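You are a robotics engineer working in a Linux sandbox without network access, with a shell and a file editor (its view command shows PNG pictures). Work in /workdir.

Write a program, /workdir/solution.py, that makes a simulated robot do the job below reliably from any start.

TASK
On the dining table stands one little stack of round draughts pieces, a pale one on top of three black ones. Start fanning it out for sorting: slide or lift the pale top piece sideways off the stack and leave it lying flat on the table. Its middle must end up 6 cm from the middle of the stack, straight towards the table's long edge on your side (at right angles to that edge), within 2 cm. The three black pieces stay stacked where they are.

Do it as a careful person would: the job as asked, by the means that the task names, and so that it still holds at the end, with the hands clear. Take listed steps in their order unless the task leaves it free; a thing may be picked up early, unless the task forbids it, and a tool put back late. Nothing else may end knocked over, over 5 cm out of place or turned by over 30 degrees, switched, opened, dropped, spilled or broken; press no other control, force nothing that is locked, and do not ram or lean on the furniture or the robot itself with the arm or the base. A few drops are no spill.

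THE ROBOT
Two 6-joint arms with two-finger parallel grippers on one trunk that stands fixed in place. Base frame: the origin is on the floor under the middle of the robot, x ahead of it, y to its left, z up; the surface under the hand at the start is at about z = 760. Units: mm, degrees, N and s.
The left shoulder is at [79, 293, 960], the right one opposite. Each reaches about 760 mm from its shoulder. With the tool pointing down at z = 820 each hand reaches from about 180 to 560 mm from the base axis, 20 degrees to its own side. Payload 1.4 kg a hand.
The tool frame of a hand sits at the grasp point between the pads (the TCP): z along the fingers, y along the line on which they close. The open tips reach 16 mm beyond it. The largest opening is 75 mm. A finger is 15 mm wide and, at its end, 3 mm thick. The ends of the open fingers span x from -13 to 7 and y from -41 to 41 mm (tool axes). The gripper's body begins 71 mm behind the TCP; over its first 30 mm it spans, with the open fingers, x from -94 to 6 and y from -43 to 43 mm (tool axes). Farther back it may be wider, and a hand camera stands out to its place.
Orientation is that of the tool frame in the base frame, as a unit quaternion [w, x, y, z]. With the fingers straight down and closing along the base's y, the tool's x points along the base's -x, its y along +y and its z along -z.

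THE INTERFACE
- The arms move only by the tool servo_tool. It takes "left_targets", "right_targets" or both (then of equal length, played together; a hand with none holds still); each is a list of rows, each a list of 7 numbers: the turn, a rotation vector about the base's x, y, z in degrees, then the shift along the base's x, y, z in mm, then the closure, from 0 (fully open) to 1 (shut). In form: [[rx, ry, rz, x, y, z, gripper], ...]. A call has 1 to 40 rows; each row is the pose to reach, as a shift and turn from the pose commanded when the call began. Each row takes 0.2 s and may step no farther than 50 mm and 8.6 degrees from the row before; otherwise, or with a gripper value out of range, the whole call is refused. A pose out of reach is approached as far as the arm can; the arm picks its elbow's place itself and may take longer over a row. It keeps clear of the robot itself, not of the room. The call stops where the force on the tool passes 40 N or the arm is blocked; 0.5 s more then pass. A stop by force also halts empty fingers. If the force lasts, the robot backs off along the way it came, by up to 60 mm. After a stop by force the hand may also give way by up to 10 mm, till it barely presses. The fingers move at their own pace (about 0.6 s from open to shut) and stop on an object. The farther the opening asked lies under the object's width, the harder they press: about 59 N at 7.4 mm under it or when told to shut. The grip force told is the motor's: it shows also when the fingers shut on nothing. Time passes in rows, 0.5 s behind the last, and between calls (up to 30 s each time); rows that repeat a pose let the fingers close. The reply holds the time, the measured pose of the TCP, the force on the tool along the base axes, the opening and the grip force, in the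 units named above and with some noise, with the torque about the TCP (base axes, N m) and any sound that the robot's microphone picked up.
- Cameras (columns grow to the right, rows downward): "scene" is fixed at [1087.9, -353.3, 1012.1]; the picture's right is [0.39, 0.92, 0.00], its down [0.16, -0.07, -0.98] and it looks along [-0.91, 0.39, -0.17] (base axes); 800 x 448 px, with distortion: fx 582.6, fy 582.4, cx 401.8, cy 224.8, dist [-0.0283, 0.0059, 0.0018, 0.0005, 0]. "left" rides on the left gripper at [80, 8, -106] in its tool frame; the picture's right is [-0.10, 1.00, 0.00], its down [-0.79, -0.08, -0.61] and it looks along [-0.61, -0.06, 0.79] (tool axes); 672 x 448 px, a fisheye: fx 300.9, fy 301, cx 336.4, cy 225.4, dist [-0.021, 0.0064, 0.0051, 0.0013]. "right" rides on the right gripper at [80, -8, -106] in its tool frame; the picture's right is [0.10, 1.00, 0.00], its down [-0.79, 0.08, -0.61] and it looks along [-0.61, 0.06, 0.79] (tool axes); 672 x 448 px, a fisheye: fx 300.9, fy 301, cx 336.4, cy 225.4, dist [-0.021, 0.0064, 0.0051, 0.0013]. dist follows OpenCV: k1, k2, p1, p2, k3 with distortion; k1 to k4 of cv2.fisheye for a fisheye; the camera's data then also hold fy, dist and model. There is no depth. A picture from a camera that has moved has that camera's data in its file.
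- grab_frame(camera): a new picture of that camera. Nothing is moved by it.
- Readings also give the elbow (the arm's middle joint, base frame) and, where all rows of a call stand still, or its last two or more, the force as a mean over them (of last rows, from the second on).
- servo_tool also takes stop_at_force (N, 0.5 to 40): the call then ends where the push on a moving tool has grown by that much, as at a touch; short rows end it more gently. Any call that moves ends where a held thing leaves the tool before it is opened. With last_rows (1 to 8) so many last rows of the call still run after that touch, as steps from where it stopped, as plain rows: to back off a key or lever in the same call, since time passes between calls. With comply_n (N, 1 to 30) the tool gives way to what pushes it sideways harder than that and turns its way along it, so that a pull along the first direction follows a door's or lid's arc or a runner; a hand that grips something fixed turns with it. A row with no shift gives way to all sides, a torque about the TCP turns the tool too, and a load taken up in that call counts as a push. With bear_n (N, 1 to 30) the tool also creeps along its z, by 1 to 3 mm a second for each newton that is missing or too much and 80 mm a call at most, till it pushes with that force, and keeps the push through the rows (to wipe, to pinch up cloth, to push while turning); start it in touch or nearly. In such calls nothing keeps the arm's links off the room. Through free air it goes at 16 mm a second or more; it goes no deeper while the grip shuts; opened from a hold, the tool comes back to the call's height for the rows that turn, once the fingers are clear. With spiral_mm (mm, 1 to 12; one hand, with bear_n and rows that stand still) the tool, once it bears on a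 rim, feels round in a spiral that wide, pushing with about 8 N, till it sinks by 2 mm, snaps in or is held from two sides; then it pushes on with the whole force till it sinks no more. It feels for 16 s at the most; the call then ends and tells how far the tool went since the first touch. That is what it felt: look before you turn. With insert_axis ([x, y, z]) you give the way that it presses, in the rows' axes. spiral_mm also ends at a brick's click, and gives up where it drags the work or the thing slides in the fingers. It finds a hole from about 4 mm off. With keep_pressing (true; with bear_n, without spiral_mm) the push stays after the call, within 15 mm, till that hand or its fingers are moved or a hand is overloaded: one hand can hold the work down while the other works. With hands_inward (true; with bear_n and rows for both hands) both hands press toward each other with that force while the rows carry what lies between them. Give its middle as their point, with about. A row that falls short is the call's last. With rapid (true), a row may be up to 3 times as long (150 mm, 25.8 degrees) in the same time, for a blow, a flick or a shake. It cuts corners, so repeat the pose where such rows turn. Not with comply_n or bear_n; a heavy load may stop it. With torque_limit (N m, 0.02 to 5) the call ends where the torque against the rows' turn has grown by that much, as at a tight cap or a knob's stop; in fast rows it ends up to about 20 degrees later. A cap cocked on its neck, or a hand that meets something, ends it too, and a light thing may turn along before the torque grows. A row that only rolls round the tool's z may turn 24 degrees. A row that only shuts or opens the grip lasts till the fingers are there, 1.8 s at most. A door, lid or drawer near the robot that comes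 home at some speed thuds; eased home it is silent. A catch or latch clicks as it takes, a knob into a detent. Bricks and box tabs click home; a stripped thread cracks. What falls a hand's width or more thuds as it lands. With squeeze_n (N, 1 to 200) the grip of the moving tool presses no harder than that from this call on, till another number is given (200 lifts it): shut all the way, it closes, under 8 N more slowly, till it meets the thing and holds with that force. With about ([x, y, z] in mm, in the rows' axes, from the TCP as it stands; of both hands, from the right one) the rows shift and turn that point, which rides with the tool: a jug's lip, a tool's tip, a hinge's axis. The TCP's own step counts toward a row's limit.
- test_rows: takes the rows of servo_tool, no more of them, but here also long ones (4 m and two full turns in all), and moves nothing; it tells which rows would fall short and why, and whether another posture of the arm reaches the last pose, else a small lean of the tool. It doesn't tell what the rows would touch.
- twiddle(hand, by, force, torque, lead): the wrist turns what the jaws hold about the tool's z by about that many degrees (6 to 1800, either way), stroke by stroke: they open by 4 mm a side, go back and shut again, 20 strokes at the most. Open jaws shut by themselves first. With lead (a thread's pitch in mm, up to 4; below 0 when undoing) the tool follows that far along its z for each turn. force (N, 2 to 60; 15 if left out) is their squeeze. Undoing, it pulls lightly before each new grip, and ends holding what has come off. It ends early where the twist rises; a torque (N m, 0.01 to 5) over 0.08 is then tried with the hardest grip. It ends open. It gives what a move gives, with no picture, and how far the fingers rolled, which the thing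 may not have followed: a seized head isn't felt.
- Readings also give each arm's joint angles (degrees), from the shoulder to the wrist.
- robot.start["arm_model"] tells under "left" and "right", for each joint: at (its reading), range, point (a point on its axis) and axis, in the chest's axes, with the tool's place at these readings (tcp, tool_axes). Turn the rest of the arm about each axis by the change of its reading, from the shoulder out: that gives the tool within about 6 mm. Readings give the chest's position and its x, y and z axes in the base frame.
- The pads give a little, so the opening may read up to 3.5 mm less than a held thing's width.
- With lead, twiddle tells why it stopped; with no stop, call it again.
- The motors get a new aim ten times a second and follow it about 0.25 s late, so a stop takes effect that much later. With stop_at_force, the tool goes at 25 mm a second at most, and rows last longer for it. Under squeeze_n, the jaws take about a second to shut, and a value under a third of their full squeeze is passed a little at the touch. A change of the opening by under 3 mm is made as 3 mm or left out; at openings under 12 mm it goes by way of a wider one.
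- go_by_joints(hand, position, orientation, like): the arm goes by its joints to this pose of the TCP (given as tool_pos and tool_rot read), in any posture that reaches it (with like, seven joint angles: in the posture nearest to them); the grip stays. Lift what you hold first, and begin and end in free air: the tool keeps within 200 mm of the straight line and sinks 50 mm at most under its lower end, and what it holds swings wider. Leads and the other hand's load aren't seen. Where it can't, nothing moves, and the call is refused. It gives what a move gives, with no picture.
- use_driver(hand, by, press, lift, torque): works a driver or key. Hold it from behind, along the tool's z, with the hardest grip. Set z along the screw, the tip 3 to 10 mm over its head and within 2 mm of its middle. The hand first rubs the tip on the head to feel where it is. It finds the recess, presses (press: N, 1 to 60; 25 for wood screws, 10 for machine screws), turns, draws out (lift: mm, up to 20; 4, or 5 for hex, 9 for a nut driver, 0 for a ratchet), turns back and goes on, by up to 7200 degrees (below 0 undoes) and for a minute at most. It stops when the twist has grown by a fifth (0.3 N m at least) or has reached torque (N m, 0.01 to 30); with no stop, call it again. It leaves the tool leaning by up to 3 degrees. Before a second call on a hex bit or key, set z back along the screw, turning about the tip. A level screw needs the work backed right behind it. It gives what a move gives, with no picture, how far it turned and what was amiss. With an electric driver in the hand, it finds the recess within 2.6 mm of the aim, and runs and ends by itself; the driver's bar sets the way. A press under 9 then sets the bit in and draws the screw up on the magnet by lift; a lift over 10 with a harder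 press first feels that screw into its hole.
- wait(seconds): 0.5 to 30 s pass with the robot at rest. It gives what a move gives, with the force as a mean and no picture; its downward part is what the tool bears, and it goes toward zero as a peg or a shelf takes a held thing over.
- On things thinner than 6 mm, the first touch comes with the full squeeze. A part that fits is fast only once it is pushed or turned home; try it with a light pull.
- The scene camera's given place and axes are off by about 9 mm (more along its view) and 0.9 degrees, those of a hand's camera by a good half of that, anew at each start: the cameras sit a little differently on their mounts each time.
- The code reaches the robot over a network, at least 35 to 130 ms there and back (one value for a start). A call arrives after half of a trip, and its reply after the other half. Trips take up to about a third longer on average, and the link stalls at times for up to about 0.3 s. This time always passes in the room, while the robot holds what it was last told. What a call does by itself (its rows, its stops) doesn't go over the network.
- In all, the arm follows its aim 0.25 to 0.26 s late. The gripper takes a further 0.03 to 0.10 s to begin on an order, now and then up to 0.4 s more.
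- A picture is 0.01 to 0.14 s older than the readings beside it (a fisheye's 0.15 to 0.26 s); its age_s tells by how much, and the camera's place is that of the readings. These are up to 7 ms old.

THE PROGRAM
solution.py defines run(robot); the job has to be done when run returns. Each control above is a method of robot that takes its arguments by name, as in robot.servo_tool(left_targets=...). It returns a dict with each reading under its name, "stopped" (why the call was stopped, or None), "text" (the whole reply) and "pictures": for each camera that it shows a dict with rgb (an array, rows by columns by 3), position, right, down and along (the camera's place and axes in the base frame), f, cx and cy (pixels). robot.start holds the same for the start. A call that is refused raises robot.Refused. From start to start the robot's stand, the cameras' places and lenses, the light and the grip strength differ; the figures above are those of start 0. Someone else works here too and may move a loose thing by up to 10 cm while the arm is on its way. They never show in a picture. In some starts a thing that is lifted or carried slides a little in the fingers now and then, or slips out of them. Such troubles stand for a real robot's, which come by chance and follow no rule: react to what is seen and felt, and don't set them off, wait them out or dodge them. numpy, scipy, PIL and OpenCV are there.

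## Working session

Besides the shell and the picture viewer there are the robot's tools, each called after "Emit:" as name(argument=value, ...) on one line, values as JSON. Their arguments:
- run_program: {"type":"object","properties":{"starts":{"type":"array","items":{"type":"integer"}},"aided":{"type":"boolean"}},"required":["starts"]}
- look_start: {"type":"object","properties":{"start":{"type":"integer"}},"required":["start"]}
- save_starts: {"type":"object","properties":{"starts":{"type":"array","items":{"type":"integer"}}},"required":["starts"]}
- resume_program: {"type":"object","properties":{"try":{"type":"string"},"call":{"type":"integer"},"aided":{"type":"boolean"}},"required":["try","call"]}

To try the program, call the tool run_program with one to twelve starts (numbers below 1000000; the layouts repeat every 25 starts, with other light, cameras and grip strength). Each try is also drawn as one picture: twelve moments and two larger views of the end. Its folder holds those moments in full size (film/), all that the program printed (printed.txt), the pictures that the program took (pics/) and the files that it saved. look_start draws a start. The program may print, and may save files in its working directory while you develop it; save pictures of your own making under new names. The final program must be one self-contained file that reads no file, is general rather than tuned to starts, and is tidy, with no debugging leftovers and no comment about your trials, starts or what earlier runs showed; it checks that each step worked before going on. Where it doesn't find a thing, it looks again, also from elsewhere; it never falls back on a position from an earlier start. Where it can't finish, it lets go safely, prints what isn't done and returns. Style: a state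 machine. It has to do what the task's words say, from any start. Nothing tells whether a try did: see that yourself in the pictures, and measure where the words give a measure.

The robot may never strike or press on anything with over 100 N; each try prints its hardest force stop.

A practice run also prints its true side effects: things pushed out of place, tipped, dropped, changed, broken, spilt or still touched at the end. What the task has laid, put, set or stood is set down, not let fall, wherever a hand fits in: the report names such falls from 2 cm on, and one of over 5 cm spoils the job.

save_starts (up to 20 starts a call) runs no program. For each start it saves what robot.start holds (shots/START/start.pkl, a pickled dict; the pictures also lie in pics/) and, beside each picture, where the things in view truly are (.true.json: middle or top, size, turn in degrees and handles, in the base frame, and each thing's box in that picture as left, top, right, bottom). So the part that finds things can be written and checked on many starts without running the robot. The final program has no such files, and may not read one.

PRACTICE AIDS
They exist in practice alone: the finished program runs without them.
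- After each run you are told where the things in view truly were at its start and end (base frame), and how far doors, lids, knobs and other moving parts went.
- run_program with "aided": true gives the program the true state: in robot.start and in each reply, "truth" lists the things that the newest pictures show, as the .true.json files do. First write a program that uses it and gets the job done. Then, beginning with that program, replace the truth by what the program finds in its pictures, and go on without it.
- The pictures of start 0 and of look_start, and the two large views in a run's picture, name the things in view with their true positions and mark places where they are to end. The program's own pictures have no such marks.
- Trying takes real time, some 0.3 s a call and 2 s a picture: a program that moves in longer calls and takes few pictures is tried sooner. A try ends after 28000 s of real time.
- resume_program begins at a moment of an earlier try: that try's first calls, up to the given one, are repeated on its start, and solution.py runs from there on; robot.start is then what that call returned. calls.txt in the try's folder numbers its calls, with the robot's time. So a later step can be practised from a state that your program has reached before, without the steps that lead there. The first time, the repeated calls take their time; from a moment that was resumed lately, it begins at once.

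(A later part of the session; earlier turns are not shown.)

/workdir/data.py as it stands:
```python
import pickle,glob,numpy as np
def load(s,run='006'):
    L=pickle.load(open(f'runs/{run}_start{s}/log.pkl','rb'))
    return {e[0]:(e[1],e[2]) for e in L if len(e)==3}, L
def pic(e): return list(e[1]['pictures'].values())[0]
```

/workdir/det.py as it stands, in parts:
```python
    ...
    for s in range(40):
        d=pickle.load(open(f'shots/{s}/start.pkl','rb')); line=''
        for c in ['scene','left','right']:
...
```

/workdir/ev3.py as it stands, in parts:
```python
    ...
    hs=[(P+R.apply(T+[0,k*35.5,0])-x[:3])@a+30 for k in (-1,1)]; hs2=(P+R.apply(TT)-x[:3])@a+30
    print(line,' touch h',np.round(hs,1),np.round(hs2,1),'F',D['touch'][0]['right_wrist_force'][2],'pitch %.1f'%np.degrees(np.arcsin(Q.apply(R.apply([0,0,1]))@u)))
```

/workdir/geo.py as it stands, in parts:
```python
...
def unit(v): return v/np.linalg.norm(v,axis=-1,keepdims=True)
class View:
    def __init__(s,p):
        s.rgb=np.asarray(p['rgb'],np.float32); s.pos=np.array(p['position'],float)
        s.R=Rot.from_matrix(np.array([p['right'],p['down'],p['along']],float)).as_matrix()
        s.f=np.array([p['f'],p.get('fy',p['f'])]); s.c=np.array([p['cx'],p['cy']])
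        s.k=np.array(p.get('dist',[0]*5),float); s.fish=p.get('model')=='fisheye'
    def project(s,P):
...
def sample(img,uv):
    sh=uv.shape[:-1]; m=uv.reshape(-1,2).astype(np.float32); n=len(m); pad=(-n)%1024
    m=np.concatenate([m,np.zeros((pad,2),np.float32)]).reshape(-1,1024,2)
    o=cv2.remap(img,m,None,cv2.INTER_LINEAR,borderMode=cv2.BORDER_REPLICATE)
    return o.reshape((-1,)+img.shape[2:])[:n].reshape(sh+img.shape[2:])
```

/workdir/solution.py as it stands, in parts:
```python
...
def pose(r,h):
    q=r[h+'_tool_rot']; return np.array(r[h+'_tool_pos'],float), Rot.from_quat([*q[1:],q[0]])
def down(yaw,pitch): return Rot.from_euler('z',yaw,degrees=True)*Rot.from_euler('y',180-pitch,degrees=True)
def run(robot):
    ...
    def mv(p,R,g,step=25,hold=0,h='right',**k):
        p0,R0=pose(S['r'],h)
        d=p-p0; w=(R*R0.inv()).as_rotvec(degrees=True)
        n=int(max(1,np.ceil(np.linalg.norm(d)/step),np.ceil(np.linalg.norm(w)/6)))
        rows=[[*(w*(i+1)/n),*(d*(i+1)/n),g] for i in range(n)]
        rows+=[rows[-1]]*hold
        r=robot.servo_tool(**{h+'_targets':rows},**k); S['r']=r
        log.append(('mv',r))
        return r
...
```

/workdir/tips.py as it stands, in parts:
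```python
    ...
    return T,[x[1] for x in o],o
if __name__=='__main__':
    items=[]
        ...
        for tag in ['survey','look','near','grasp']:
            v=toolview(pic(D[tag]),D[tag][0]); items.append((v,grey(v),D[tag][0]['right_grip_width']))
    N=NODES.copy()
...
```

View /workdir/v/a.png

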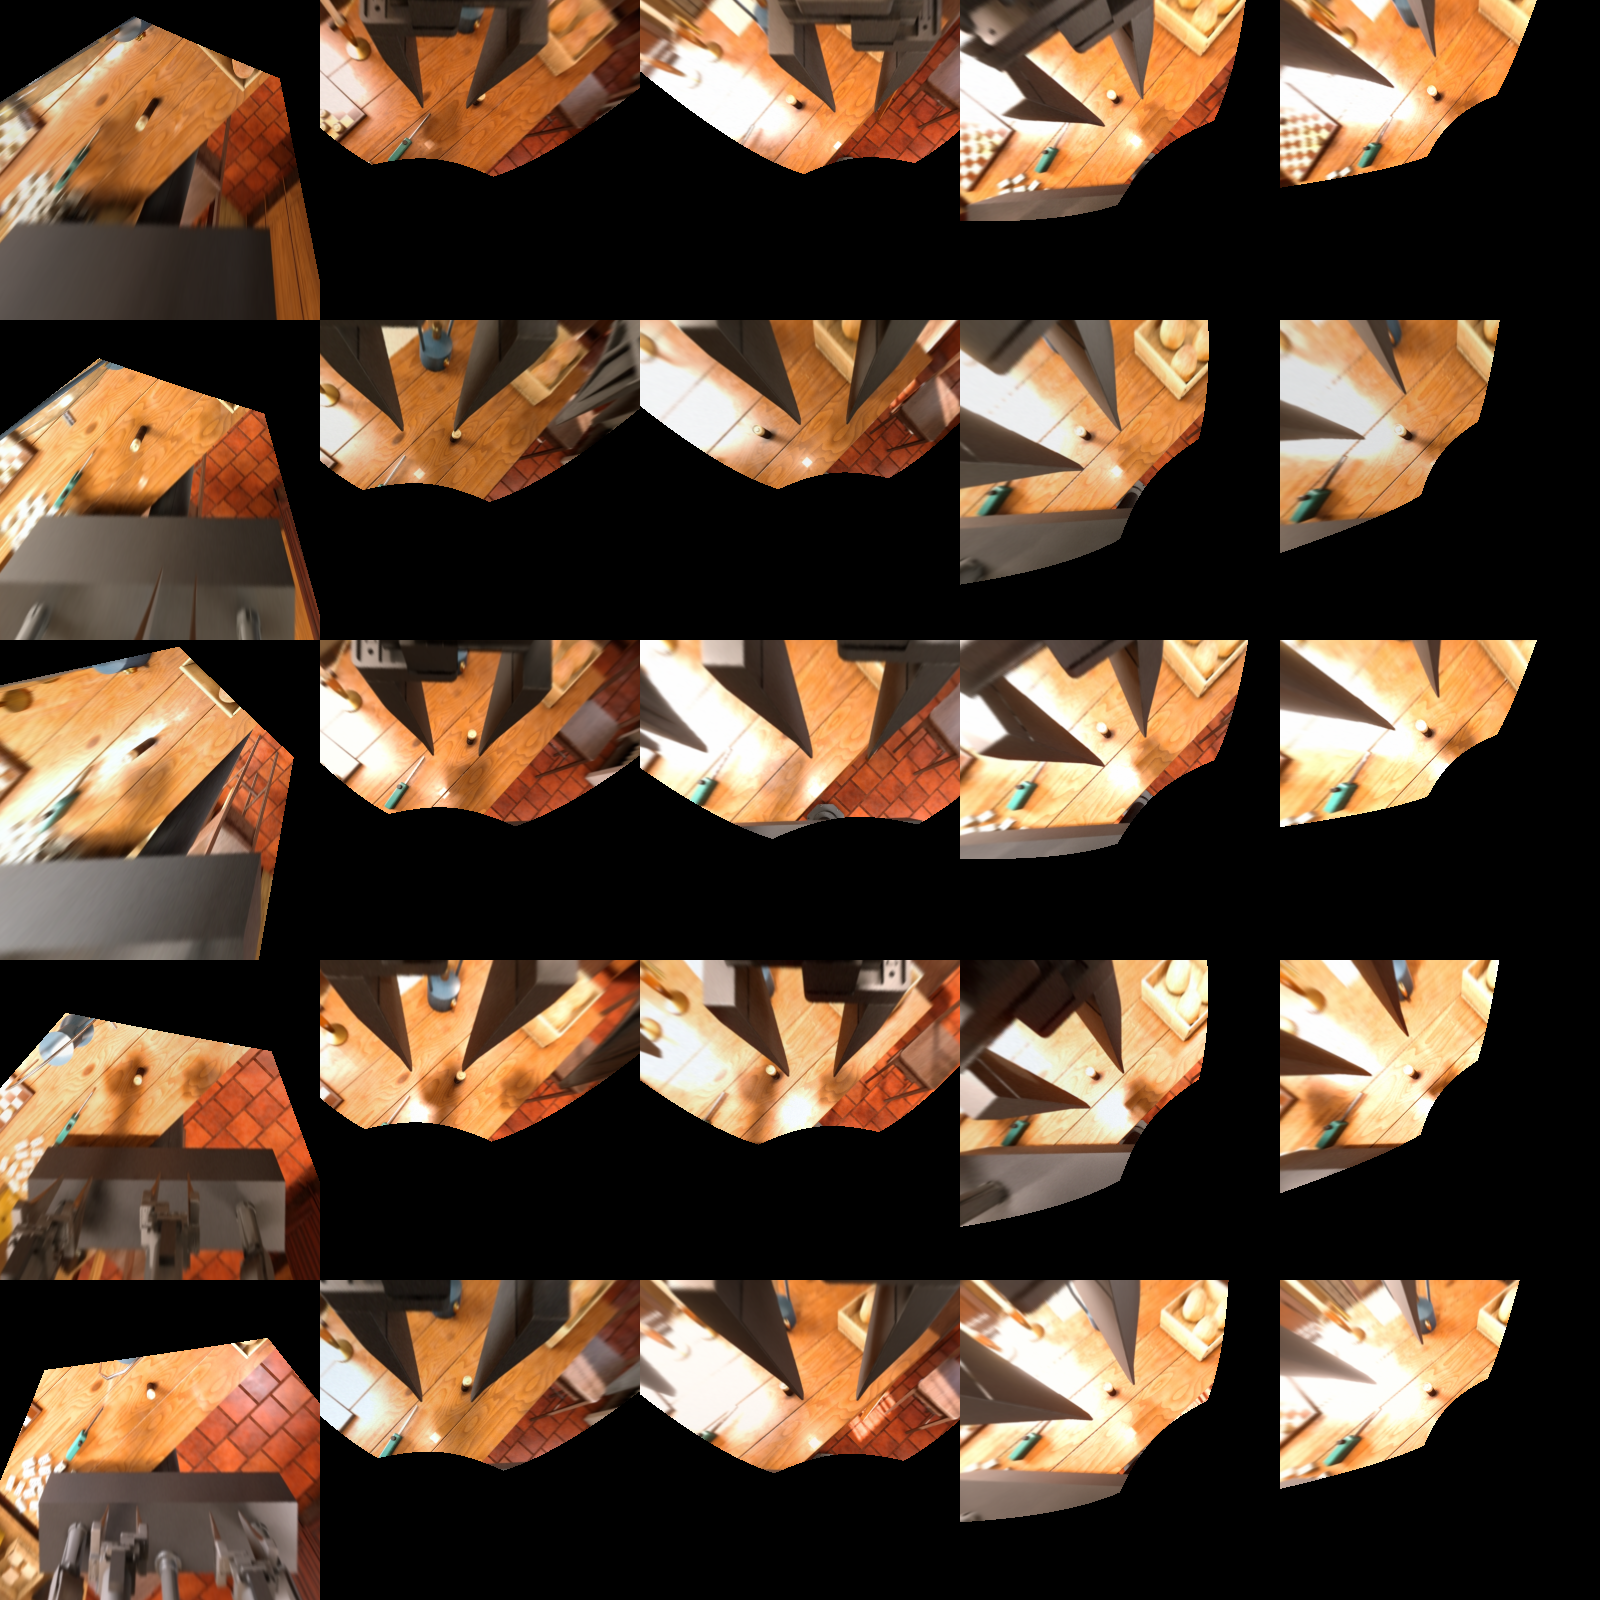

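```bash
cd /workdir && cat > edge.py <<'E'
from geo import *
from data import *
TABLE_Z=760.
def edge_votes(v):
    x,y=np.meshgrid(np.arange(170.,900,4),np.arange(-700.,700,4),indexing='ij')
    P=np.stack([x,y,np.full_like(x,TABLE_Z)],-1); uv=v.project(P); h,w=v.rgb.shape[:2]
    ok=((uv>2)&(uv<[w-3,h-3])).all(-1)&(unit(P-v.pos)@v.R[2]>.5)
    if v.fish: ok&=uv[...,1]<170+.75*np.maximum(abs(uv[...,0]-v.c[0])-110,0)
    L=cv2.medianBlur(sample(np.log(v.rgb[...,1]+20),uv),5)
    gx,gy=(ndi.gaussian_filter(L,1.2,order=o) for o in ((1,0),(0,1)))
    g=np.hypot(gx,gy); on=ndi.binary_erosion(ok,iterations=3)&(g>.04)
    x,y,gx,gy,g=(a[on] for a in (x,y,gx,gy,g)); votes=np.zeros(360)
    for deg in range(360):
        c,s=np.cos(np.radians(deg)),np.sin(np.radians(deg)); rho=x*c+y*s
        m=(gx*c+gy*s>.97*g)&(rho>0)&(rho<400)
        hist=np.bincount((rho[m]/2).astype(int),np.minimum(g[m]/.1,1),200)
        votes[deg]=ndi.gaussian_filter1d(hist,1.5).max()*8
    return votes
if __name__=='__main__':
    import time
    for s in range(40):
        d=pickle.load(open(f'shots/{s}/start.pkl','rb')); line='%2d'%s; t0=time.time()
        for p in [d['pictures'][c] for c in ['scene','left','right']]+([pic(load(s)[0]['survey'])] if s<12 else []):
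            V=edge_votes(View(p)); k=V.argmax(); o=np.roll(V,-k)[15:-15].max()
            line+=' | %3d %3.0f (%3.0f)'%(k,V.max(),o)
        print(line,'%.2f'%(time.time()-t0))
E
python edge.py
```

```text
 0 |  44 527 (103) |  43 371 ( 60) |  46 230 ( 43) |  49 539 ( 63) 0.09
 1 |  45 473 (129) |  49 316 (314) |  45 279 ( 64) |  46 386 ( 63) 0.09
 2 |  45 617 (298) |  42 472 ( 64) |  42 266 (101) |  45 488 ( 83) 0.10
 3 |  45 510 (276) |  48 340 (146) |  46 277 (143) |  46 560 ( 92) 0.10
 4 |  45 424 (133) |  50 280 (113) |  49 215 ( 92) |  52 440 ( 95) 0.09
 5 |  43 373 (210) |  39 369 (194) |  47 248 (241) |  47 428 (102) 0.09
 6 |  46 605 (127) |  41 491 ( 54) |  47 265 (238) |  48 635 (129) 0.09
 7 |  45 358 (358) |  46 414 (103) |  44 246 (122) |  46 299 ( 87) 0.09
 8 |  45 417 (298) |  48 396 (225) |  41 301 (215) |  45 101 ( 67) 0.09
 9 |  45 530 (191) |  41 439 ( 49) |  38 311 (213) |  40 506 (105) 0.09
10 |  45 348 (200) |  50 398 (117) |  40 330 (139) |  42 363 ( 91) 0.09
11 |  44 366 (281) |  45 388 (214) | 320 387 (274) |  49 520 ( 97) 0.10
12 |  44 552 (256) |  42 306 ( 95) | 317 358 (267) 0.08
13 |  45 428 ( 62) |  46 377 (220) |  43 261 ( 86) 0.07
14 |  45 420 (139) |  45 400 (168) |  40 278 (106) 0.07
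15 |  43 307 (194) |  43 394 (148) |  40 262 (123) 0.08
16 |  45 563 (222) |  44 346 (111) |  45 275 (192) 0.08
17 |  45 251 (182) |  44 405 (107) |  42 303 (152) 0.07
18 |   1 782 (477) |  43 257 (121) |  41 464 (116) 0.07
19 |  44 554 (120) |  45 471 (130) |  45 265 ( 82) 0.07
20 |  45 439 (337) |  46 293 (151) |  43 224 ( 70) 0.07
21 |  46 581 (420) |  42 446 (113) |  40 261 (184) 0.08
22 |  44 441 (219) |  40 524 (158) | 318 253 (244) 0.07
23 |  47 444 ( 93) |  45 321 (171) |  43 233 ( 86) 0.07
24 |  45 445 (196) |  44 334 (175) |  43 364 (159) 0.06
25 |  45 731 (252) |  43 456 (232) |  49 226 (148) 0.08
26 |  44 426 (213) |  43 264 (196) |  44 237 (123) 0.07
27 |  44 700 (382) |  41 511 ( 63) |  43 287 (164) 0.07
28 |  46 415 (311) |  48 338 ( 87) |  45 234 ( 78) 0.07
29 |  46 467 (154) |  50 380 (201) |  43 192 (146) 0.07
30 |  45 501 (114) |  41 363 (226) |  45 325 (139) 0.07
31 |  45 470 (301) |  42 290 (269) |  47 276 (200) 0.08
32 |  45 421 (216) |  46 417 (118) |  45 269 (138) 0.07
33 |  44 615 (120) |  49 316 (234) |  41 388 (248) 0.07
34 |  44 511 (311) |  41 412 (107) |  39 299 (211) 0.07
35 |  45 517 (188) |  49 267 (135) |  41 410 (104) 0.07
36 |  45 465 ( 59) |  45 291 (153) |  48 190 ( 70) 0.07
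37 |  44 566 (257) |  42 537 ( 99) |  45 326 ( 74) 0.07
38 |  45 379 (199) |  45 358 (121) |  45 318 (100) 0.07
39 |  46 461 (193) |  45 596 (104) |  40 284 (170) 0.08
```

```bash
cd /workdir && cat > core.py <<'E'
"""Lift the pale draughts piece off its stack and lay it 6 cm nearer the table's edge."""
import cv2
import numpy as np
from scipy import ndimage
from scipy.optimize import least_squares
from scipy.spatial.transform import Rotation

UP = np.array([0.0, 0.0, 1.0])
TABLE_Z = 760.0
RADIUS, THICK = 16.0, 9.0
DISTANCE = 60.0

ARM_BASE = {"left": np.array([60.0, 300.0, 0.0]), "right": np.array([60.0, -300.0, 0.0])}
OPENING = 75.0
TIP = np.array([6.0, 0.0, 16.0])
FINGER_OUTLINE = np.array([[4, 4.3, -4], [1, 2.6, 16], [1, 0, 16], [-10, 0, 16], [-24, 0, 0]])
SQUEEZE = 15.0


def unit(v):
    return v / np.linalg.norm(v, axis=-1, keepdims=True)


def flat(v):
    return v * [1, 1, 0]


def sample(image, uv):
    points = uv.reshape(-1, 2).astype(np.float32)
    padded = np.concatenate([points, np.zeros((-len(points) % 1024, 2), np.float32)])
    values = cv2.remap(image, padded.reshape(-1, 1024, 2), None, cv2.INTER_LINEAR,
                       borderMode=cv2.BORDER_REPLICATE)
    return values.reshape((-1,) + image.shape[2:])[:len(points)].reshape(uv.shape[:-1] + image.shape[2:])


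class View:
    def __init__(self, picture):
        self.rgb = np.asarray(picture["rgb"], np.float32)
        self.grey = cv2.GaussianBlur(self.rgb[..., :2].mean(2), (0, 0), 0.7)
        self.log = np.log(self.grey + 25)
        self.pos = np.array(picture["position"], float)
        self.axes = Rotation.from_matrix([picture["right"], picture["down"], picture["along"]]).as_matrix()
        self.f = np.array([picture["f"], picture.get("fy", picture["f"])])
        self.c = np.array([picture["cx"], picture["cy"]])
        self.k = np.array(picture.get("dist", [0] * 5), float)
        self.fisheye = picture.get("model") == "fisheye"

    def shift(self, turn, source, target):
        self.pos = target + turn.apply(self.pos - source)
        self.axes = turn.apply(self.axes)

    def project(self, points):
        x, y, z = np.moveaxis((points - self.pos) @ self.axes.T, -1, 0)
        k = self.k
        if self.fisheye:
            r = np.hypot(x, y) + 1e-9
            t = np.arctan2(r, z)
            gain = t * np.polyval([*k[3::-1], 1], t * t) / r
            return np.stack([x * gain, y * gain], -1) * self.f + self.c
        x, y = x / np.maximum(z, 1e-3), y / np.maximum(z, 1e-3)
        r2 = np.minimum(x * x + y * y, 4)
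        gain = np.polyval([k[4], k[1], k[0], 1], r2)
        return np.stack([x * gain + 2 * k[2] * x * y + k[3] * (r2 + 2 * x * x),
                         y * gain + 2 * k[3] * x * y + k[2] * (r2 + 2 * y * y)], -1) * self.f + self.c

    def rays(self, uv):
        xy = (uv - self.c) / self.f
        t = d = np.linalg.norm(xy, axis=-1, keepdims=True) + 1e-9
        for _ in range(8):
            t = d / np.polyval([*self.k[3::-1], 1], t * t)
        return np.concatenate([xy * np.sin(t) / d, np.cos(t)], -1) @ self.axes

    def shows(self, points):
        uv = self.project(points)
        height, width = self.grey.shape
        inside = ((uv > 2) & (uv < [width - 3, height - 3])).all(-1)
        return inside & (unit(points - self.pos) @ self.axes[2] > 0.5)

    def around(self, feet, front, side, z):
        toward = unit(flat(self.pos - feet))[:, None]
        front, side, z = (a.reshape(-1, 1) for a in np.broadcast_arrays(front, side, z))
        return self.project(feet[:, None] + front * toward + side * np.cross(UP, toward) + z * UP)


def edge_votes(view):
    x, y = np.meshgrid(np.arange(170.0, 900, 4), np.arange(-700.0, 700, 4), indexing="ij")
    points = np.stack([x, y, np.full_like(x, TABLE_Z)], -1)
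    uv, seen = view.project(points), view.shows(points)
    if view.fisheye:
        seen &= uv[..., 1] < 170 + 0.75 * np.maximum(abs(uv[..., 0] - view.c[0]) - 110, 0)
    plan = cv2.medianBlur(sample(np.log(view.rgb[..., 1] + 20), uv), 5)
    gx, gy = (ndimage.gaussian_filter(plan, 1.2, order=order) for order in ((1, 0), (0, 1)))
    step = np.hypot(gx, gy)
    keep = ndimage.binary_erosion(seen, iterations=3) & (step > 0.04)
    x, y, gx, gy, step = (a[keep] for a in (x, y, gx, gy, step))
    votes = np.zeros(360)
    for degrees in range(360):
        c, s = np.cos(np.radians(degrees)), np.sin(np.radians(degrees))
        away = x * c + y * s
        on = (gx * c + gy * s > 0.97 * step) & (away > 0) & (away < 400)
        counts = np.bincount((away[on] / 2).astype(int), np.minimum(step[on] / 0.1, 1), 200)
        votes[degrees] = 8 * ndimage.gaussian_filter1d(counts.astype(float), 1.5).max()
    return votes


def edge_direction(views):
    votes = np.array([edge_votes(view) for view in views])
    total = ndimage.maximum_filter1d(votes, 11, axis=1, mode="wrap").sum(0)
    window = (total.argmax() + np.arange(-10, 13)) % 360
    lengths = votes[:, window].max(1)
    rival = np.roll(total, -total.argmax())[25:-25].max()
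    if (lengths > 170).sum() < 2 or total.max() < 1.15 * rival:
        return None
    angles = np.radians(window[votes[:, window].argmax(1)])
    weights = lengths * (lengths > 170) * [1 if view.fisheye else 4 for view in views]
    return -unit(np.array([weights @ np.cos(angles), weights @ np.sin(angles), 0]))


def stack_score(view, feet):
    def at(front, side, z):
        return sample(view.log, view.around(feet, front, side, z))

    angle = np.radians([-52, -25, 0, 25, 52])[:, None]
    front, side = RADIUS * np.cos(angle), RADIUS * np.sin(angle)
    dark = at(front, side, [5, 12, 18, 24]).reshape(-1, 5, 4)
    pale = at(front, side, 32)
    top = at([8, 0, 0, 0, -8], [0, -9, 0, 9, 0], 36)
    beside = at(0, [[-20], [20]], [17, 24]).reshape(-1, 2, 2).mean(2)
    level = dark.mean((1, 2)) + dark.std((1, 2))
    step = pale - dark[:, :, 3]
    parts = np.c_[np.minimum(step.mean(1) - step.std(1), pale.mean(1) - level),
                  top.mean(1) - top.std(1) - level,
                  beside - np.maximum(dark[:, [0, 4], 2:].mean(2), level[:, None])]
    score = (parts.min(1) + np.minimum(parts, 1.2).mean(1)) / 2
    return np.where(view.shows(feet + 20 * UP), score, -1)


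def search(view, score, centre, half, step, count=1):
    x, y = np.meshgrid(*[np.arange(-half, half + 0.01, step)] * 2)
    feet = centre + np.c_[x.ravel(), y.ravel(), np.zeros(x.size)]
    values, found = score(view, feet), []
    for _ in range(count):
        best = feet[values.argmax()]
        found.append((values.max(), best))
        values[np.linalg.norm(np.cross(feet - best, unit(best - view.pos)), axis=1) < 35] = -1
    return found


def stack_contour(view, x):
    axis = unit(np.array([x[3], x[4], 1.0]))
    toward = view.pos - x[:3]
    toward -= axis * (toward @ axis)
    limb = np.arccos(min(RADIUS / np.linalg.norm(toward), 0.95))
    toward = unit(toward)

    def arc(half, count):
        return np.radians(np.linspace(-half, half, count))

    sides = np.array([3, 4.5, 6, 11.5, 13, 14.5, 16, 20.5, 22, 23.5, 25])
    along_arc, upright = (0.01, 0), (0, 0.1)
    lines = [(arc(66, 29), RADIUS, 27.5, along_arc, (0, 1), 0),
             (-limb, RADIUS, sides, upright, (1, 0), 1),
             (limb, RADIUS, sides, upright, (1, 0), 1),
             (arc(58, 15), RADIUS, 8.45, along_arc, (0, 1), 2),
             (arc(58, 15), RADIUS, 17.45, along_arc, (0, 1), 2),
             (np.pi + arc(62, 21), 12.8, 36.0, along_arc, (1, 0), 3),
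             (arc(62, 11), 6.4, 35.7, along_arc, (1, 0), 3)]
    phi, r, z, dphi, dz, out, up, kind = np.concatenate(
        [np.broadcast_arrays(phi, r, z, *tangent, *normal, kind) for phi, r, z, tangent, normal, kind in lines], 1)

    def pixels(phi, r, z):
        return view.project(x[:3] + np.outer(r * np.cos(phi), toward)
                            + np.outer(r * np.sin(phi), np.cross(axis, toward)) + np.outer(z - 30, axis))

    points = pixels(phi, r, z)
    normals = unit(pixels(phi + dphi, r, z + dz) - points)[:, ::-1] * [-1, 1]
    normals *= np.sign(((pixels(phi, r + out, z + up) - points) * normals).sum(1))[:, None]
    return points, normals, kind.astype(int)


def fit_stack(view, foot, tilt_spread):
    grey = view.grey / 20
    x = np.r_[foot + 30 * UP, 0, 0]
    for turn, reach in enumerate([7, 4, 4, 3, 2, 1.5]):
        points, normals, kind = stack_contour(view, x)
        s = np.arange(-reach - 2, reach + 2.01, 0.25)
        across = points[:, None] + normals[:, None] * s[:, None]
        profile = sum(sample(grey, across + k * normals[:, None, ::-1] * [1, -1]) for k in (-1, 0, 1)) / 3
        before, after = profile[:, :-16], profile[:, 16:]
        rise = profile[:, 11:-5] - profile[:, 5:-11]
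        groove = np.minimum(before, after) / 2 + (before + after) / 4 - profile[:, 8:-8]
        response = np.where(kind[:, None] < 2, rise, groove)
        peak = response.argmax(1)
        inner = np.clip(peak, 1, response.shape[1] - 2)
        a, b, c = (response[np.arange(len(kind)), inner + k] for k in (-1, 0, 1))
        offset = s[8 + inner] + 0.25 * np.clip((a - c) / (2 * (a - 2 * b + c) - 1e-9), -1, 1)
        weight = np.clip(b / np.array([2, 2, 0.4, 1])[kind], 0, 1) * (peak == inner) * ((kind < 2) | (turn > 1))
        seen = points + normals * offset[:, None]
        spread = tilt_spread if turn > 1 else min(tilt_spread, 0.01)

        def misfit(y):
            return ((stack_contour(view, y)[0] - seen) * normals).sum(1)

        x = least_squares(lambda y: np.r_[weight * misfit(y), 0.3 * y[3:] / spread], x, f_scale=0.5,
                          loss="soft_l1" if turn < 4 else "cauchy", x_scale=[1, 1, 1, 0.03, 0.03], max_nfev=10).x
    good = (abs(misfit(x)) < 0.8) & (weight > 0.25)
    quality = [good[kind == k].mean() for k in range(4)]
    return x[:3], unit(np.array([x[3], x[4], 1.0])), quality


def fingertips(view, width):
    image = cv2.GaussianBlur(view.rgb[..., 0] / 20, (0, 0), 0.7)
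    ends, quality = [], 1.0
    for side in (-1, 1):
        nodes = view.project((FINGER_OUTLINE + [0, width / 2, 0]) * [1, side, 1])
        points, normals = [], []
        for a, b, count in zip(nodes, nodes[1:], (10, 4, 5, 8)):
            points += [a + (b - a) * (i + 0.5) / count for i in range(count)]
            normals += [unit(b - a)[::-1] * [-side, side]] * count
        points, normals, best = np.array(points), np.array(normals), np.zeros(2)
        for half, step, gap in ((26, 1, 1.5), (1.5, 0.1, 0.75)):
            shifts = best + np.stack(np.meshgrid(*[np.arange(-half, half + 0.01, step)] * 2), -1).reshape(-1, 1, 2)
            rise = sample(image, points + shifts + gap * normals) - sample(image, points + shifts - gap * normals)
            score = (np.tanh(rise / 1.5) if step == 1 else rise).mean(1)
            best = shifts[score.argmax(), 0]
            quality = min(quality, score.max()) if step == 1 else quality
        ends.append(nodes[1:3].mean(0) + best)
    rays = view.rays(np.array(ends))
    rays /= np.hypot(rays[:, 0], rays[:, 2])[:, None]
    return view.pos + rays.mean(0) * (width + 4.5) / (rays[1, 1] - rays[0, 1]), quality


class Arm:
    def __init__(self, robot, side):
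        self.robot, self.side = robot, side
        self.level = Rotation.identity()
        self.seen_tips = []
        self.closure = 0.0
        self.read(robot.start)

    def read(self, reply):
        w, *xyz = reply[self.side + "_tool_rot"]
        self.rot = Rotation.from_quat([*xyz, w])
        self.pos = np.array(reply[self.side + "_tool_pos"], float)
        self.tip = self.pos + self.rot.apply(TIP)
        self.width = reply[self.side + "_grip_width"]
        self.lift = reply[self.side + "_wrist_force"][2]
        self.stopped = reply.get("stopped")

    def outward(self, point):
        return unit(flat(point - ARM_BASE[self.side]))

    def attitude(self, point, lean):
        x, y, _ = self.outward(point)
        return Rotation.from_euler("ZY", [np.degrees(np.arctan2(y, x)), 180 - lean], degrees=True)

    def play(self, rows, **options):
        self.read(self.robot.servo_tool(**{self.side + "_targets": np.array(rows, float).tolist()}, **options))

    def move(self, tip, attitude=None, step=15.0, **options):
        rot = self.rot if attitude is None else self.level.inv() * attitude
        whole = np.r_[(rot * self.rot.inv()).as_rotvec(degrees=True), tip - rot.apply(TIP) - self.pos]
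        count = int(np.clip(np.ceil(max(np.linalg.norm(whole[:3]) / 6, np.linalg.norm(whole[3:]) / step)), 1, 38))
        self.play([[*whole * min(i / count, 1), self.closure] for i in range(1, count + 3)], **options)

    def settle(self, tip, attitude, tolerance, tries):
        for _ in range(tries):
            if (abs(self.miss(tip)) < tolerance).all():
                return True
            self.move(tip, attitude, step=5)
        return (abs(self.miss(tip)) < tolerance).all()

    def miss(self, tip):
        out = self.outward(tip)
        return np.array([out, np.cross(UP, out), UP]) @ (self.tip - tip)

    def grip(self, width, **options):
        self.closure = 1 - width / OPENING
        self.play([[0, 0, 0, 0, 0, 0, self.closure]] * 2, **options)

    def look(self, measure_fingers=False):
        view = View(self.robot.grab_frame(camera=self.side)["pictures"][self.side])
        view.shift(self.rot.inv(), self.pos, np.zeros(3))
        if measure_fingers:
            tips, quality = fingertips(view, self.width)
            if quality > 0.55:
                self.seen_tips.append(tips)
        view.shift(self.level * self.rot, np.median(self.seen_tips or [TIP], axis=0), self.tip)
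        return view
E
cat > probe.py <<'E'

def run(robot):
    import pickle
    robot=Logger(robot)
    try: probe(robot)
    finally: pickle.dump(robot.log,open('log.pkl','wb'))
class Logger:
    def __init__(s,r): s.r=r; s.start=r.start; s.Refused=r.Refused; s.log=[('start',{},r.start)]
    def note(s,tag,**k): s.log.append(('note',tag,k))
    def __getattr__(s,n):
        def f(**k):
            o=getattr(s.r,n)(**k); s.log.append((n,k,o)); return o
        return f
def probe(robot):
    np.set_printoptions(precision=1,suppress=True)
    L,A=Arm(robot,'left'),Arm(robot,'right')
    views=[View(p) for p in robot.start['pictures'].values()]
    p=np.array([280,380,975.]); L.move(p,L.attitude(p,0),25)
    p=np.array([330,-70,945.]); A.move(p,A.attitude(p,0),25); views.append(A.look(True))
    n=edge_direction(views)
    foot=np.array([t for t in robot.start['truth'] if t['name']=='pale draughts piece' and t['centre'][2]>785][0]['centre'])*[1,1,0]+760*UP
    u=A.outward(foot); att=A.attitude(foot,25)
    def shot(tag,**k):
        v=A.look(**k); robot.note(tag,pos=v.pos,axes=v.axes,tip=A.tip,foot=foot,width=A.width,level=A.level); return v
    def measure(tag,half,spread,**k):
        v=shot(tag,**k); sc,f=search(v,stack_score,foot,half,max(1,half/40))[0]
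        c,a,q=fit_stack(v,f,spread)
        turn=Rotation.align_vectors([UP],[a])[0]; A.level=turn*A.level
        f=A.tip+turn.apply(c-A.tip)-30*UP
        print(tag,'%.2f'%sc,np.array(q)*10,'d',f-foot,'tilt',turn.as_rotvec(degrees=True)[:2],'tip',A.miss(f))
        return f
    A.move(foot-70*u+150*UP,att,20); foot=measure('look',100,.002,measure_fingers=True)
    A.move(foot-25*u+90*UP,att); foot=measure('near',40,.08,measure_fingers=True)
    A.move(foot-5*u+50*UP,att,10); foot=measure('hover',15,.03,measure_fingers=True)
    for i in range(3):
        t=foot-6*u+32*UP; k=len(robot.log)
        ok=A.settle(t,att,[2,1.2,1],10); print('settle',ok,len(robot.log)-k)
        foot=measure('grasp',10,.03)
        if (abs(A.miss(foot-6*u+32*UP))<[2.5,1.5,1.3]).all(): break
    A.grip(0,squeeze_n=SQUEEZE); A.grip(0); print('grip',A.width,A.miss(foot)); shot('closed'); robot.grab_frame(camera='scene')
    if SIDE:
        ul=L.outward(foot); L.move(foot-170*ul+130*UP,L.attitude(foot,35)); L.move(foot-110*ul+50*UP,L.attitude(foot,45)); robot.grab_frame(camera='left'); robot.note('side')
        L.move(foot-200*ul+150*UP,L.attitude(foot,25)); p=np.array([280,380,975.]); L.move(p,L.attitude(p,0),25)
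    t0=A.tip.copy()
    for i in range(4):
        A.move(t0+9*UP,None,4); print('lift',A.miss(t0),A.width,A.stopped)
        if A.tip[2]-t0[2]>6: break
    shot('lifted')
    g=t0+DISTANCE*n
    A.move(g+(A.tip[2]-t0[2])*UP,A.attitude(g,25),8); print('carry',A.miss(g),A.width,A.stopped); shot('carried')
    for i in range(2):
        A.move(g-19*UP,A.attitude(g,25),6); print('down',A.miss(g),A.width,A.lift)
    shot('low')
    for i in range(6):
        z=A.tip[2]; A.move(flat(g)+(z-4)*UP,None,2); print('touch',A.miss(g),A.width,A.lift)
        if z-A.tip[2]<.7 and A.tip[2]-g[2]<-22: break
    shot('set'); A.grip(55); print('open',A.miss(g),A.width); shot('open')
    A.move(g+25*UP,None,8); A.grip(75); shot('up')
    A.move(g+70*UP+10*u,A.attitude(g,20)); shot('c1')
    A.move(g+80*UP+70*u,A.attitude(g,15)); shot('c2')
    A.move(g+110*UP+10*u,A.attitude(g,5)); shot('c3'); robot.grab_frame(camera='scene')
    print('n',np.degrees(np.arctan2(n[1],n[0])))
SIDE=True
E
cat core.py probe.py > solution.py; python -c "import solution"
```

```text
(no output)
```

Emit:
run_program(starts=[0,1], aided=true)

```text
start 0: the program ran to its end; ended at 72 s after 56 calls; force stops 0; side effects: none; picture: runs/007_start0/film.png
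truly, at the start (base frame, mm): pale draughts piece middle [495.0, 14.0, 791.0], turned -135.0 degrees; dining table top [453.0, -42.0, 760.0], turned -135.0 degrees; dark draughts piece middle [495.0, 14.0, 782.0], turned -135.0 degrees; lighter trigger middle [303.0, 286.0, 789.0], slid to -0.0 (shut 0.0, open 4.0); long gas lighter middle [326.0, 270.0, 772.0], turned -35.0 degrees; dark draughts piece middle [495.0, 14.0, 773.0], turned -135.0 degrees; dark draughts piece middle [495.0, 14.0, 764.0], turned -135.0 degrees; three-two domino middle [136.0, 316.0, 764.0], turned -120.0 degrees; double-one domino middle [171.0, 378.0, 764.0], turned 134.0 degrees; five-one domino middle [116.0, 353.0, 764.0], turned -134.0 degrees; double-five domino middle [204.0, 440.0, 764.0], turned 121.0 degrees; double-blank domino middle [56.0, 286.0, 764.0], turned -11.0 degrees; two-blank domino middle [61.0, 322.0, 764.0], turned 169.0 degrees; three-one domino middle [159.0, 438.0, 764.0], turned 102.0 degrees; double-three domino middle [123.0, 411.0, 764.0], turned -85.0 degrees; six-blank domino middle [63.0, 364.0, 764.0], turned -178.0 degrees
truly, at the end (base frame, mm): pale draughts piece middle [449.0, -28.0, 764.0], turned -123.0 degrees; dining table top [453.0, -42.0, 760.0], turned -135.0 degrees; dark draughts piece middle [495.0, 14.0, 782.0], turned -135.0 degrees; dark draughts piece middle [495.0, 14.0, 773.0], turned -135.0 degrees; dark draughts piece middle [495.0, 14.0, 764.0], turned -135.0 degrees; lighter trigger middle [303.0, 286.0, 789.0], slid to -0.0 (shut 0.0, open 4.0); long gas lighter middle [326.0, 270.0, 772.0], turned -35.0 degrees; double-five domino middle [204.0, 440.0, 764.0], turned 121.0 degrees; double-one domino middle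 [171.0, 378.0, 764.0], turned 134.0 degrees; three-one domino middle [159.0, 438.0, 764.0], turned 102.0 degrees; pale draughts piece middle [345.0, 536.0, 776.0], turned 139.0 degrees; two-one domino middle [189.0, 504.0, 764.0], turned 116.0 degrees; three-two domino middle [136.0, 316.0, 764.0], turned -120.0 degrees; double-three domino middle [123.0, 411.0, 764.0], turned -85.0 degrees; five-one domino middle [116.0, 353.0, 764.0], turned -134.0 degrees; one-blank domino middle [150.0, 502.0, 764.0], turned 107.0 degrees
truly, parts that move: lighter trigger slides from 0 (shut) to 4 (open) mm: -0 at the start, -0 to -0 on the way, -0 at the end; lantern wick knob turns from 0 (shut) to 120 (open) degrees: 0 at the start, 0 to 0 on the way, 0 at the end; storm lantern globe slides from 0 (shut) to 40 (open) mm: -0 at the start, -0 to -0 on the way, -0 at the end
look 0.80 [10.   7.7  1.3  4.7] d [10.3  9.2 -7.9] tilt [4.2 0. ] tip [-83.1  -0.8 162.6]
near 0.96 [10.   5.5  5.3  7.2] d [-4.7 -4.   1.7] tilt [-0.6  1.4] tip [-19.1  -2.6  84.5]
hover 0.95 [9.7 5.5 4.7 5.6] d [ 0.7 -0.8  0.7] tilt [0.1 0.6] tip [-4.5  0.8 53.9]
settle True 7
grasp 1.00 [9.  4.5 5.  8.8] d [ 0.7 -1.   2.5] tilt [-0.8 -0.8] tip [-7.4  1.  28.6]
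settle True 4
grasp 1.00 [10.   5.   6.7  8.4] d [ 0.6 -1.2 -0.5] tilt [0.1 0.1] tip [-6.5  1.4 33.3]
grip 29.2 [-6.3  2.2 34.3]
lift [-1.9 -0.5  2.6] 29.2 None
lift [ 1.8 -0.6 11.3] 29.2 None
carry [ 0.2  2.1 15.1] 29.2 None
down [ 4.5  0.6 -6.8] 29.2 1.6
down [  0.3  -0.5 -18.6] 29.2 1.9
touch [  0.8  -0.3 -22.6] 29.2 2.2
touch [ -0.   -0.4 -26.5] 29.2 2.7
touch [  0.8  -0.4 -28.5] 29.2 3.8
touch [  0.7  -0.1 -28.7] 29.2 5.5
open [ -0.6  -2.1 -30.5] 55.1
n -135.21365077480124

start 1: the program ran to its end; ended at 75 s after 63 calls; force stops 0; side effects: none; picture: runs/007_start1/film.png
truly, at the start (base frame, mm): pale draughts piece middle [424.0, 85.0, 791.0], turned -135.0 degrees; dining table top [382.0, 28.0, 760.0], turned -135.0 degrees; dark draughts piece middle [424.0, 85.0, 782.0], turned -135.0 degrees; dark draughts piece middle [424.0, 85.0, 773.0], turned -135.0 degrees; dark draughts piece middle [424.0, 85.0, 764.0], turned -135.0 degrees; lighter trigger middle [233.0, 357.0, 789.0], slid to -0.0 (shut 0.0, open 4.0); long gas lighter middle [256.0, 341.0, 772.0], turned -35.0 degrees; bread roll middle [661.0, -272.0, 791.0]; three-two domino middle [65.0, 387.0, 764.0], turned -120.0 degrees; double-one domino middle [100.0, 449.0, 764.0], turned 134.0 degrees; bread tray middle [742.0, -276.0, 782.0], turned -45.0 degrees; lantern wick knob middle [712.0, 108.0, 782.0], turned to 0.0 degrees (shut 0.0, open 120.0); double-five domino middle [133.0, 510.0, 764.0], turned 121.0 degrees; bread roll middle [781.0, -237.0, 791.0]; storm lantern globe middle [770.0, 148.0, 881.0], slid to -0.0 (shut 0.0, open 40.0); three-one domino middle [88.0, 509.0, 764.0], turned 102.0 degrees
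truly, at the end (base frame, mm): pale draughts piece middle [383.0, 44.0, 764.0], turned -133.0 degrees; dining table top [382.0, 28.0, 760.0], turned -135.0 degrees; dark draughts piece middle [424.0, 85.0, 782.0], turned -135.0 degrees; dark draughts piece middle [424.0, 85.0, 773.0], turned -135.0 degrees; dark draughts piece middle [424.0, 85.0, 764.0], turned -135.0 degrees; lighter trigger middle [233.0, 357.0, 789.0], slid to -0.0 (shut 0.0, open 4.0); long gas lighter middle [256.0, 341.0, 772.0], turned -35.0 degrees; double-one domino middle [100.0, 449.0, 764.0], turned 134.0 degrees; double-five domino middle [133.0, 510.0, 764.0], turned 121.0 degrees; pale draughts piece middle [275.0, 607.0, 776.0], turned 139.0 degrees; three-two domino middle [65.0, 387.0, 764.0], turned -120.0 degrees; lantern wick knob middle [712.0, 108.0, 782.0], turned to 0.0 degrees (shut 0.0, open 120.0); three-one domino middle [88.0, 509.0, 764.0], turned 102.0 degrees; two-one domino middle [118.0, 574.0, 764.0], turned 116.0 degrees; pale draughts piece middle [271.0, 659.0, 776.0], turned -146.0 degrees; pale draughts piece middle [324.0, 663.0, 776.0], turned 162.0 degrees
truly, parts that move: lighter trigger slides from 0 (shut) to 4 (open) mm: -0 at the start, -0 to -0 on the way, -0 at the end; lantern wick knob turns from 0 (shut) to 120 (open) degrees: 0 at the start, 0 to 0 on the way, 0 at the end; storm lantern globe slides from 0 (shut) to 40 (open) mm: -0 at the start, -0 to -0 on the way, -0 at the end
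look 0.93 [ 9.   9.1  5.3 10. ] d [-4.6 21.2  4.1] tilt [-2.3  1.2] tip [-83.8 -14.9 141.8]
near 1.03 [ 9.7  9.1  6.  10. ] d [-0.8 -3.1  1. ] tilt [-0.7  0.1] tip [-24.4  -0.7  95.8]
hover 0.96 [ 9.7  9.5  7.  10. ] d [-0.6 -0.6  2. ] tilt [-0.3  0.1] tip [-4.4  1.4 46.6]
settle True 5
grasp 0.89 [ 9.7  9.5  7.7 10. ] d [ 2.3 -1.7  0.8] tilt [0.1 0.3] tip [-5.7  3.  30.6]
settle True 5
grasp 0.88 [ 9.7  9.5  7.3 10. ] d [-1.   0.6  0.7] tilt [ 0.1 -0.1] tip [-6.1 -1.1 30.5]
settle True 8
grasp 0.89 [ 9.7  9.5  7.3 10. ] d [-0.3  0.6 -0.9] tilt [-0.3 -0.1] tip [-7.1 -0.2 33.1]
grip 30.9 [-6.9  0.1 33.3]
lift [-1.6 -0.1  0.6] 30.9 None
lift [-0.5 -0.2  8.8] 30.9 None
carry [ 1.6 -0.3 13.8] 30.9 None
down [  1.2  -0.5 -10.8] 30.9 -0.3
down [ -0.7   0.2 -20.5] 30.9 0.9
touch [ -1.1   0.4 -22.2] 30.9 0.1
touch [ -1.4   0.3 -28. ] 30.9 1.2
touch [  1.3  -0.3 -28.5] 30.9 2.9
open [  3.5  -0.2 -29.2] 54.9
n -134.41447417260713
```

```bash
cd /workdir && cat > logs.py <<'E'
import pickle,numpy as np,cv2,core
def shots(run,s):
    L=pickle.load(open(f'runs/{run}_start{s}/log.pkl','rb')); out=[]
    for i,e in enumerate(L):
        if e[0]=='note' and L[i-1][0]=='grab_frame':
            v=core.View(list(L[i-1][2]['pictures'].values())[0]); k=dict(e[2]); k['truth']=L[i-1][2].get('truth')
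            if 'pos' in k: v.pos=k['pos']; v.axes=k['axes']
            out.append((e[1],v,k))
    return out,L
def sheet(ims,cols,name='v/a.png'):
    ims=list(ims); ims+=[ims[0]*0]*(-len(ims)%cols)
    cv2.imwrite(name,np.vstack([np.hstack(ims[i:i+cols]) for i in range(0,len(ims),cols)])[...,::-1].clip(0,255).astype(np.uint8))
E
python - <<'E'
from logs import *
ims=[];side=[]
for s in (0,1):
    S,L=shots('007',s); D={t:v for t,v,k in S}
    ims+=[D[t].rgb[:330,170:490] for t in ['closed','lifted','carried','low','set','open','up','c1','c2','c3']]
    side.append(cv2.resize(D['side'].rgb[100:300,236:436],None,fx=4,fy=4,interpolation=cv2.INTER_CUBIC))
sheet(ims,5); sheet(side,2,'v/b.png')
E
```

```text
(no output)
```

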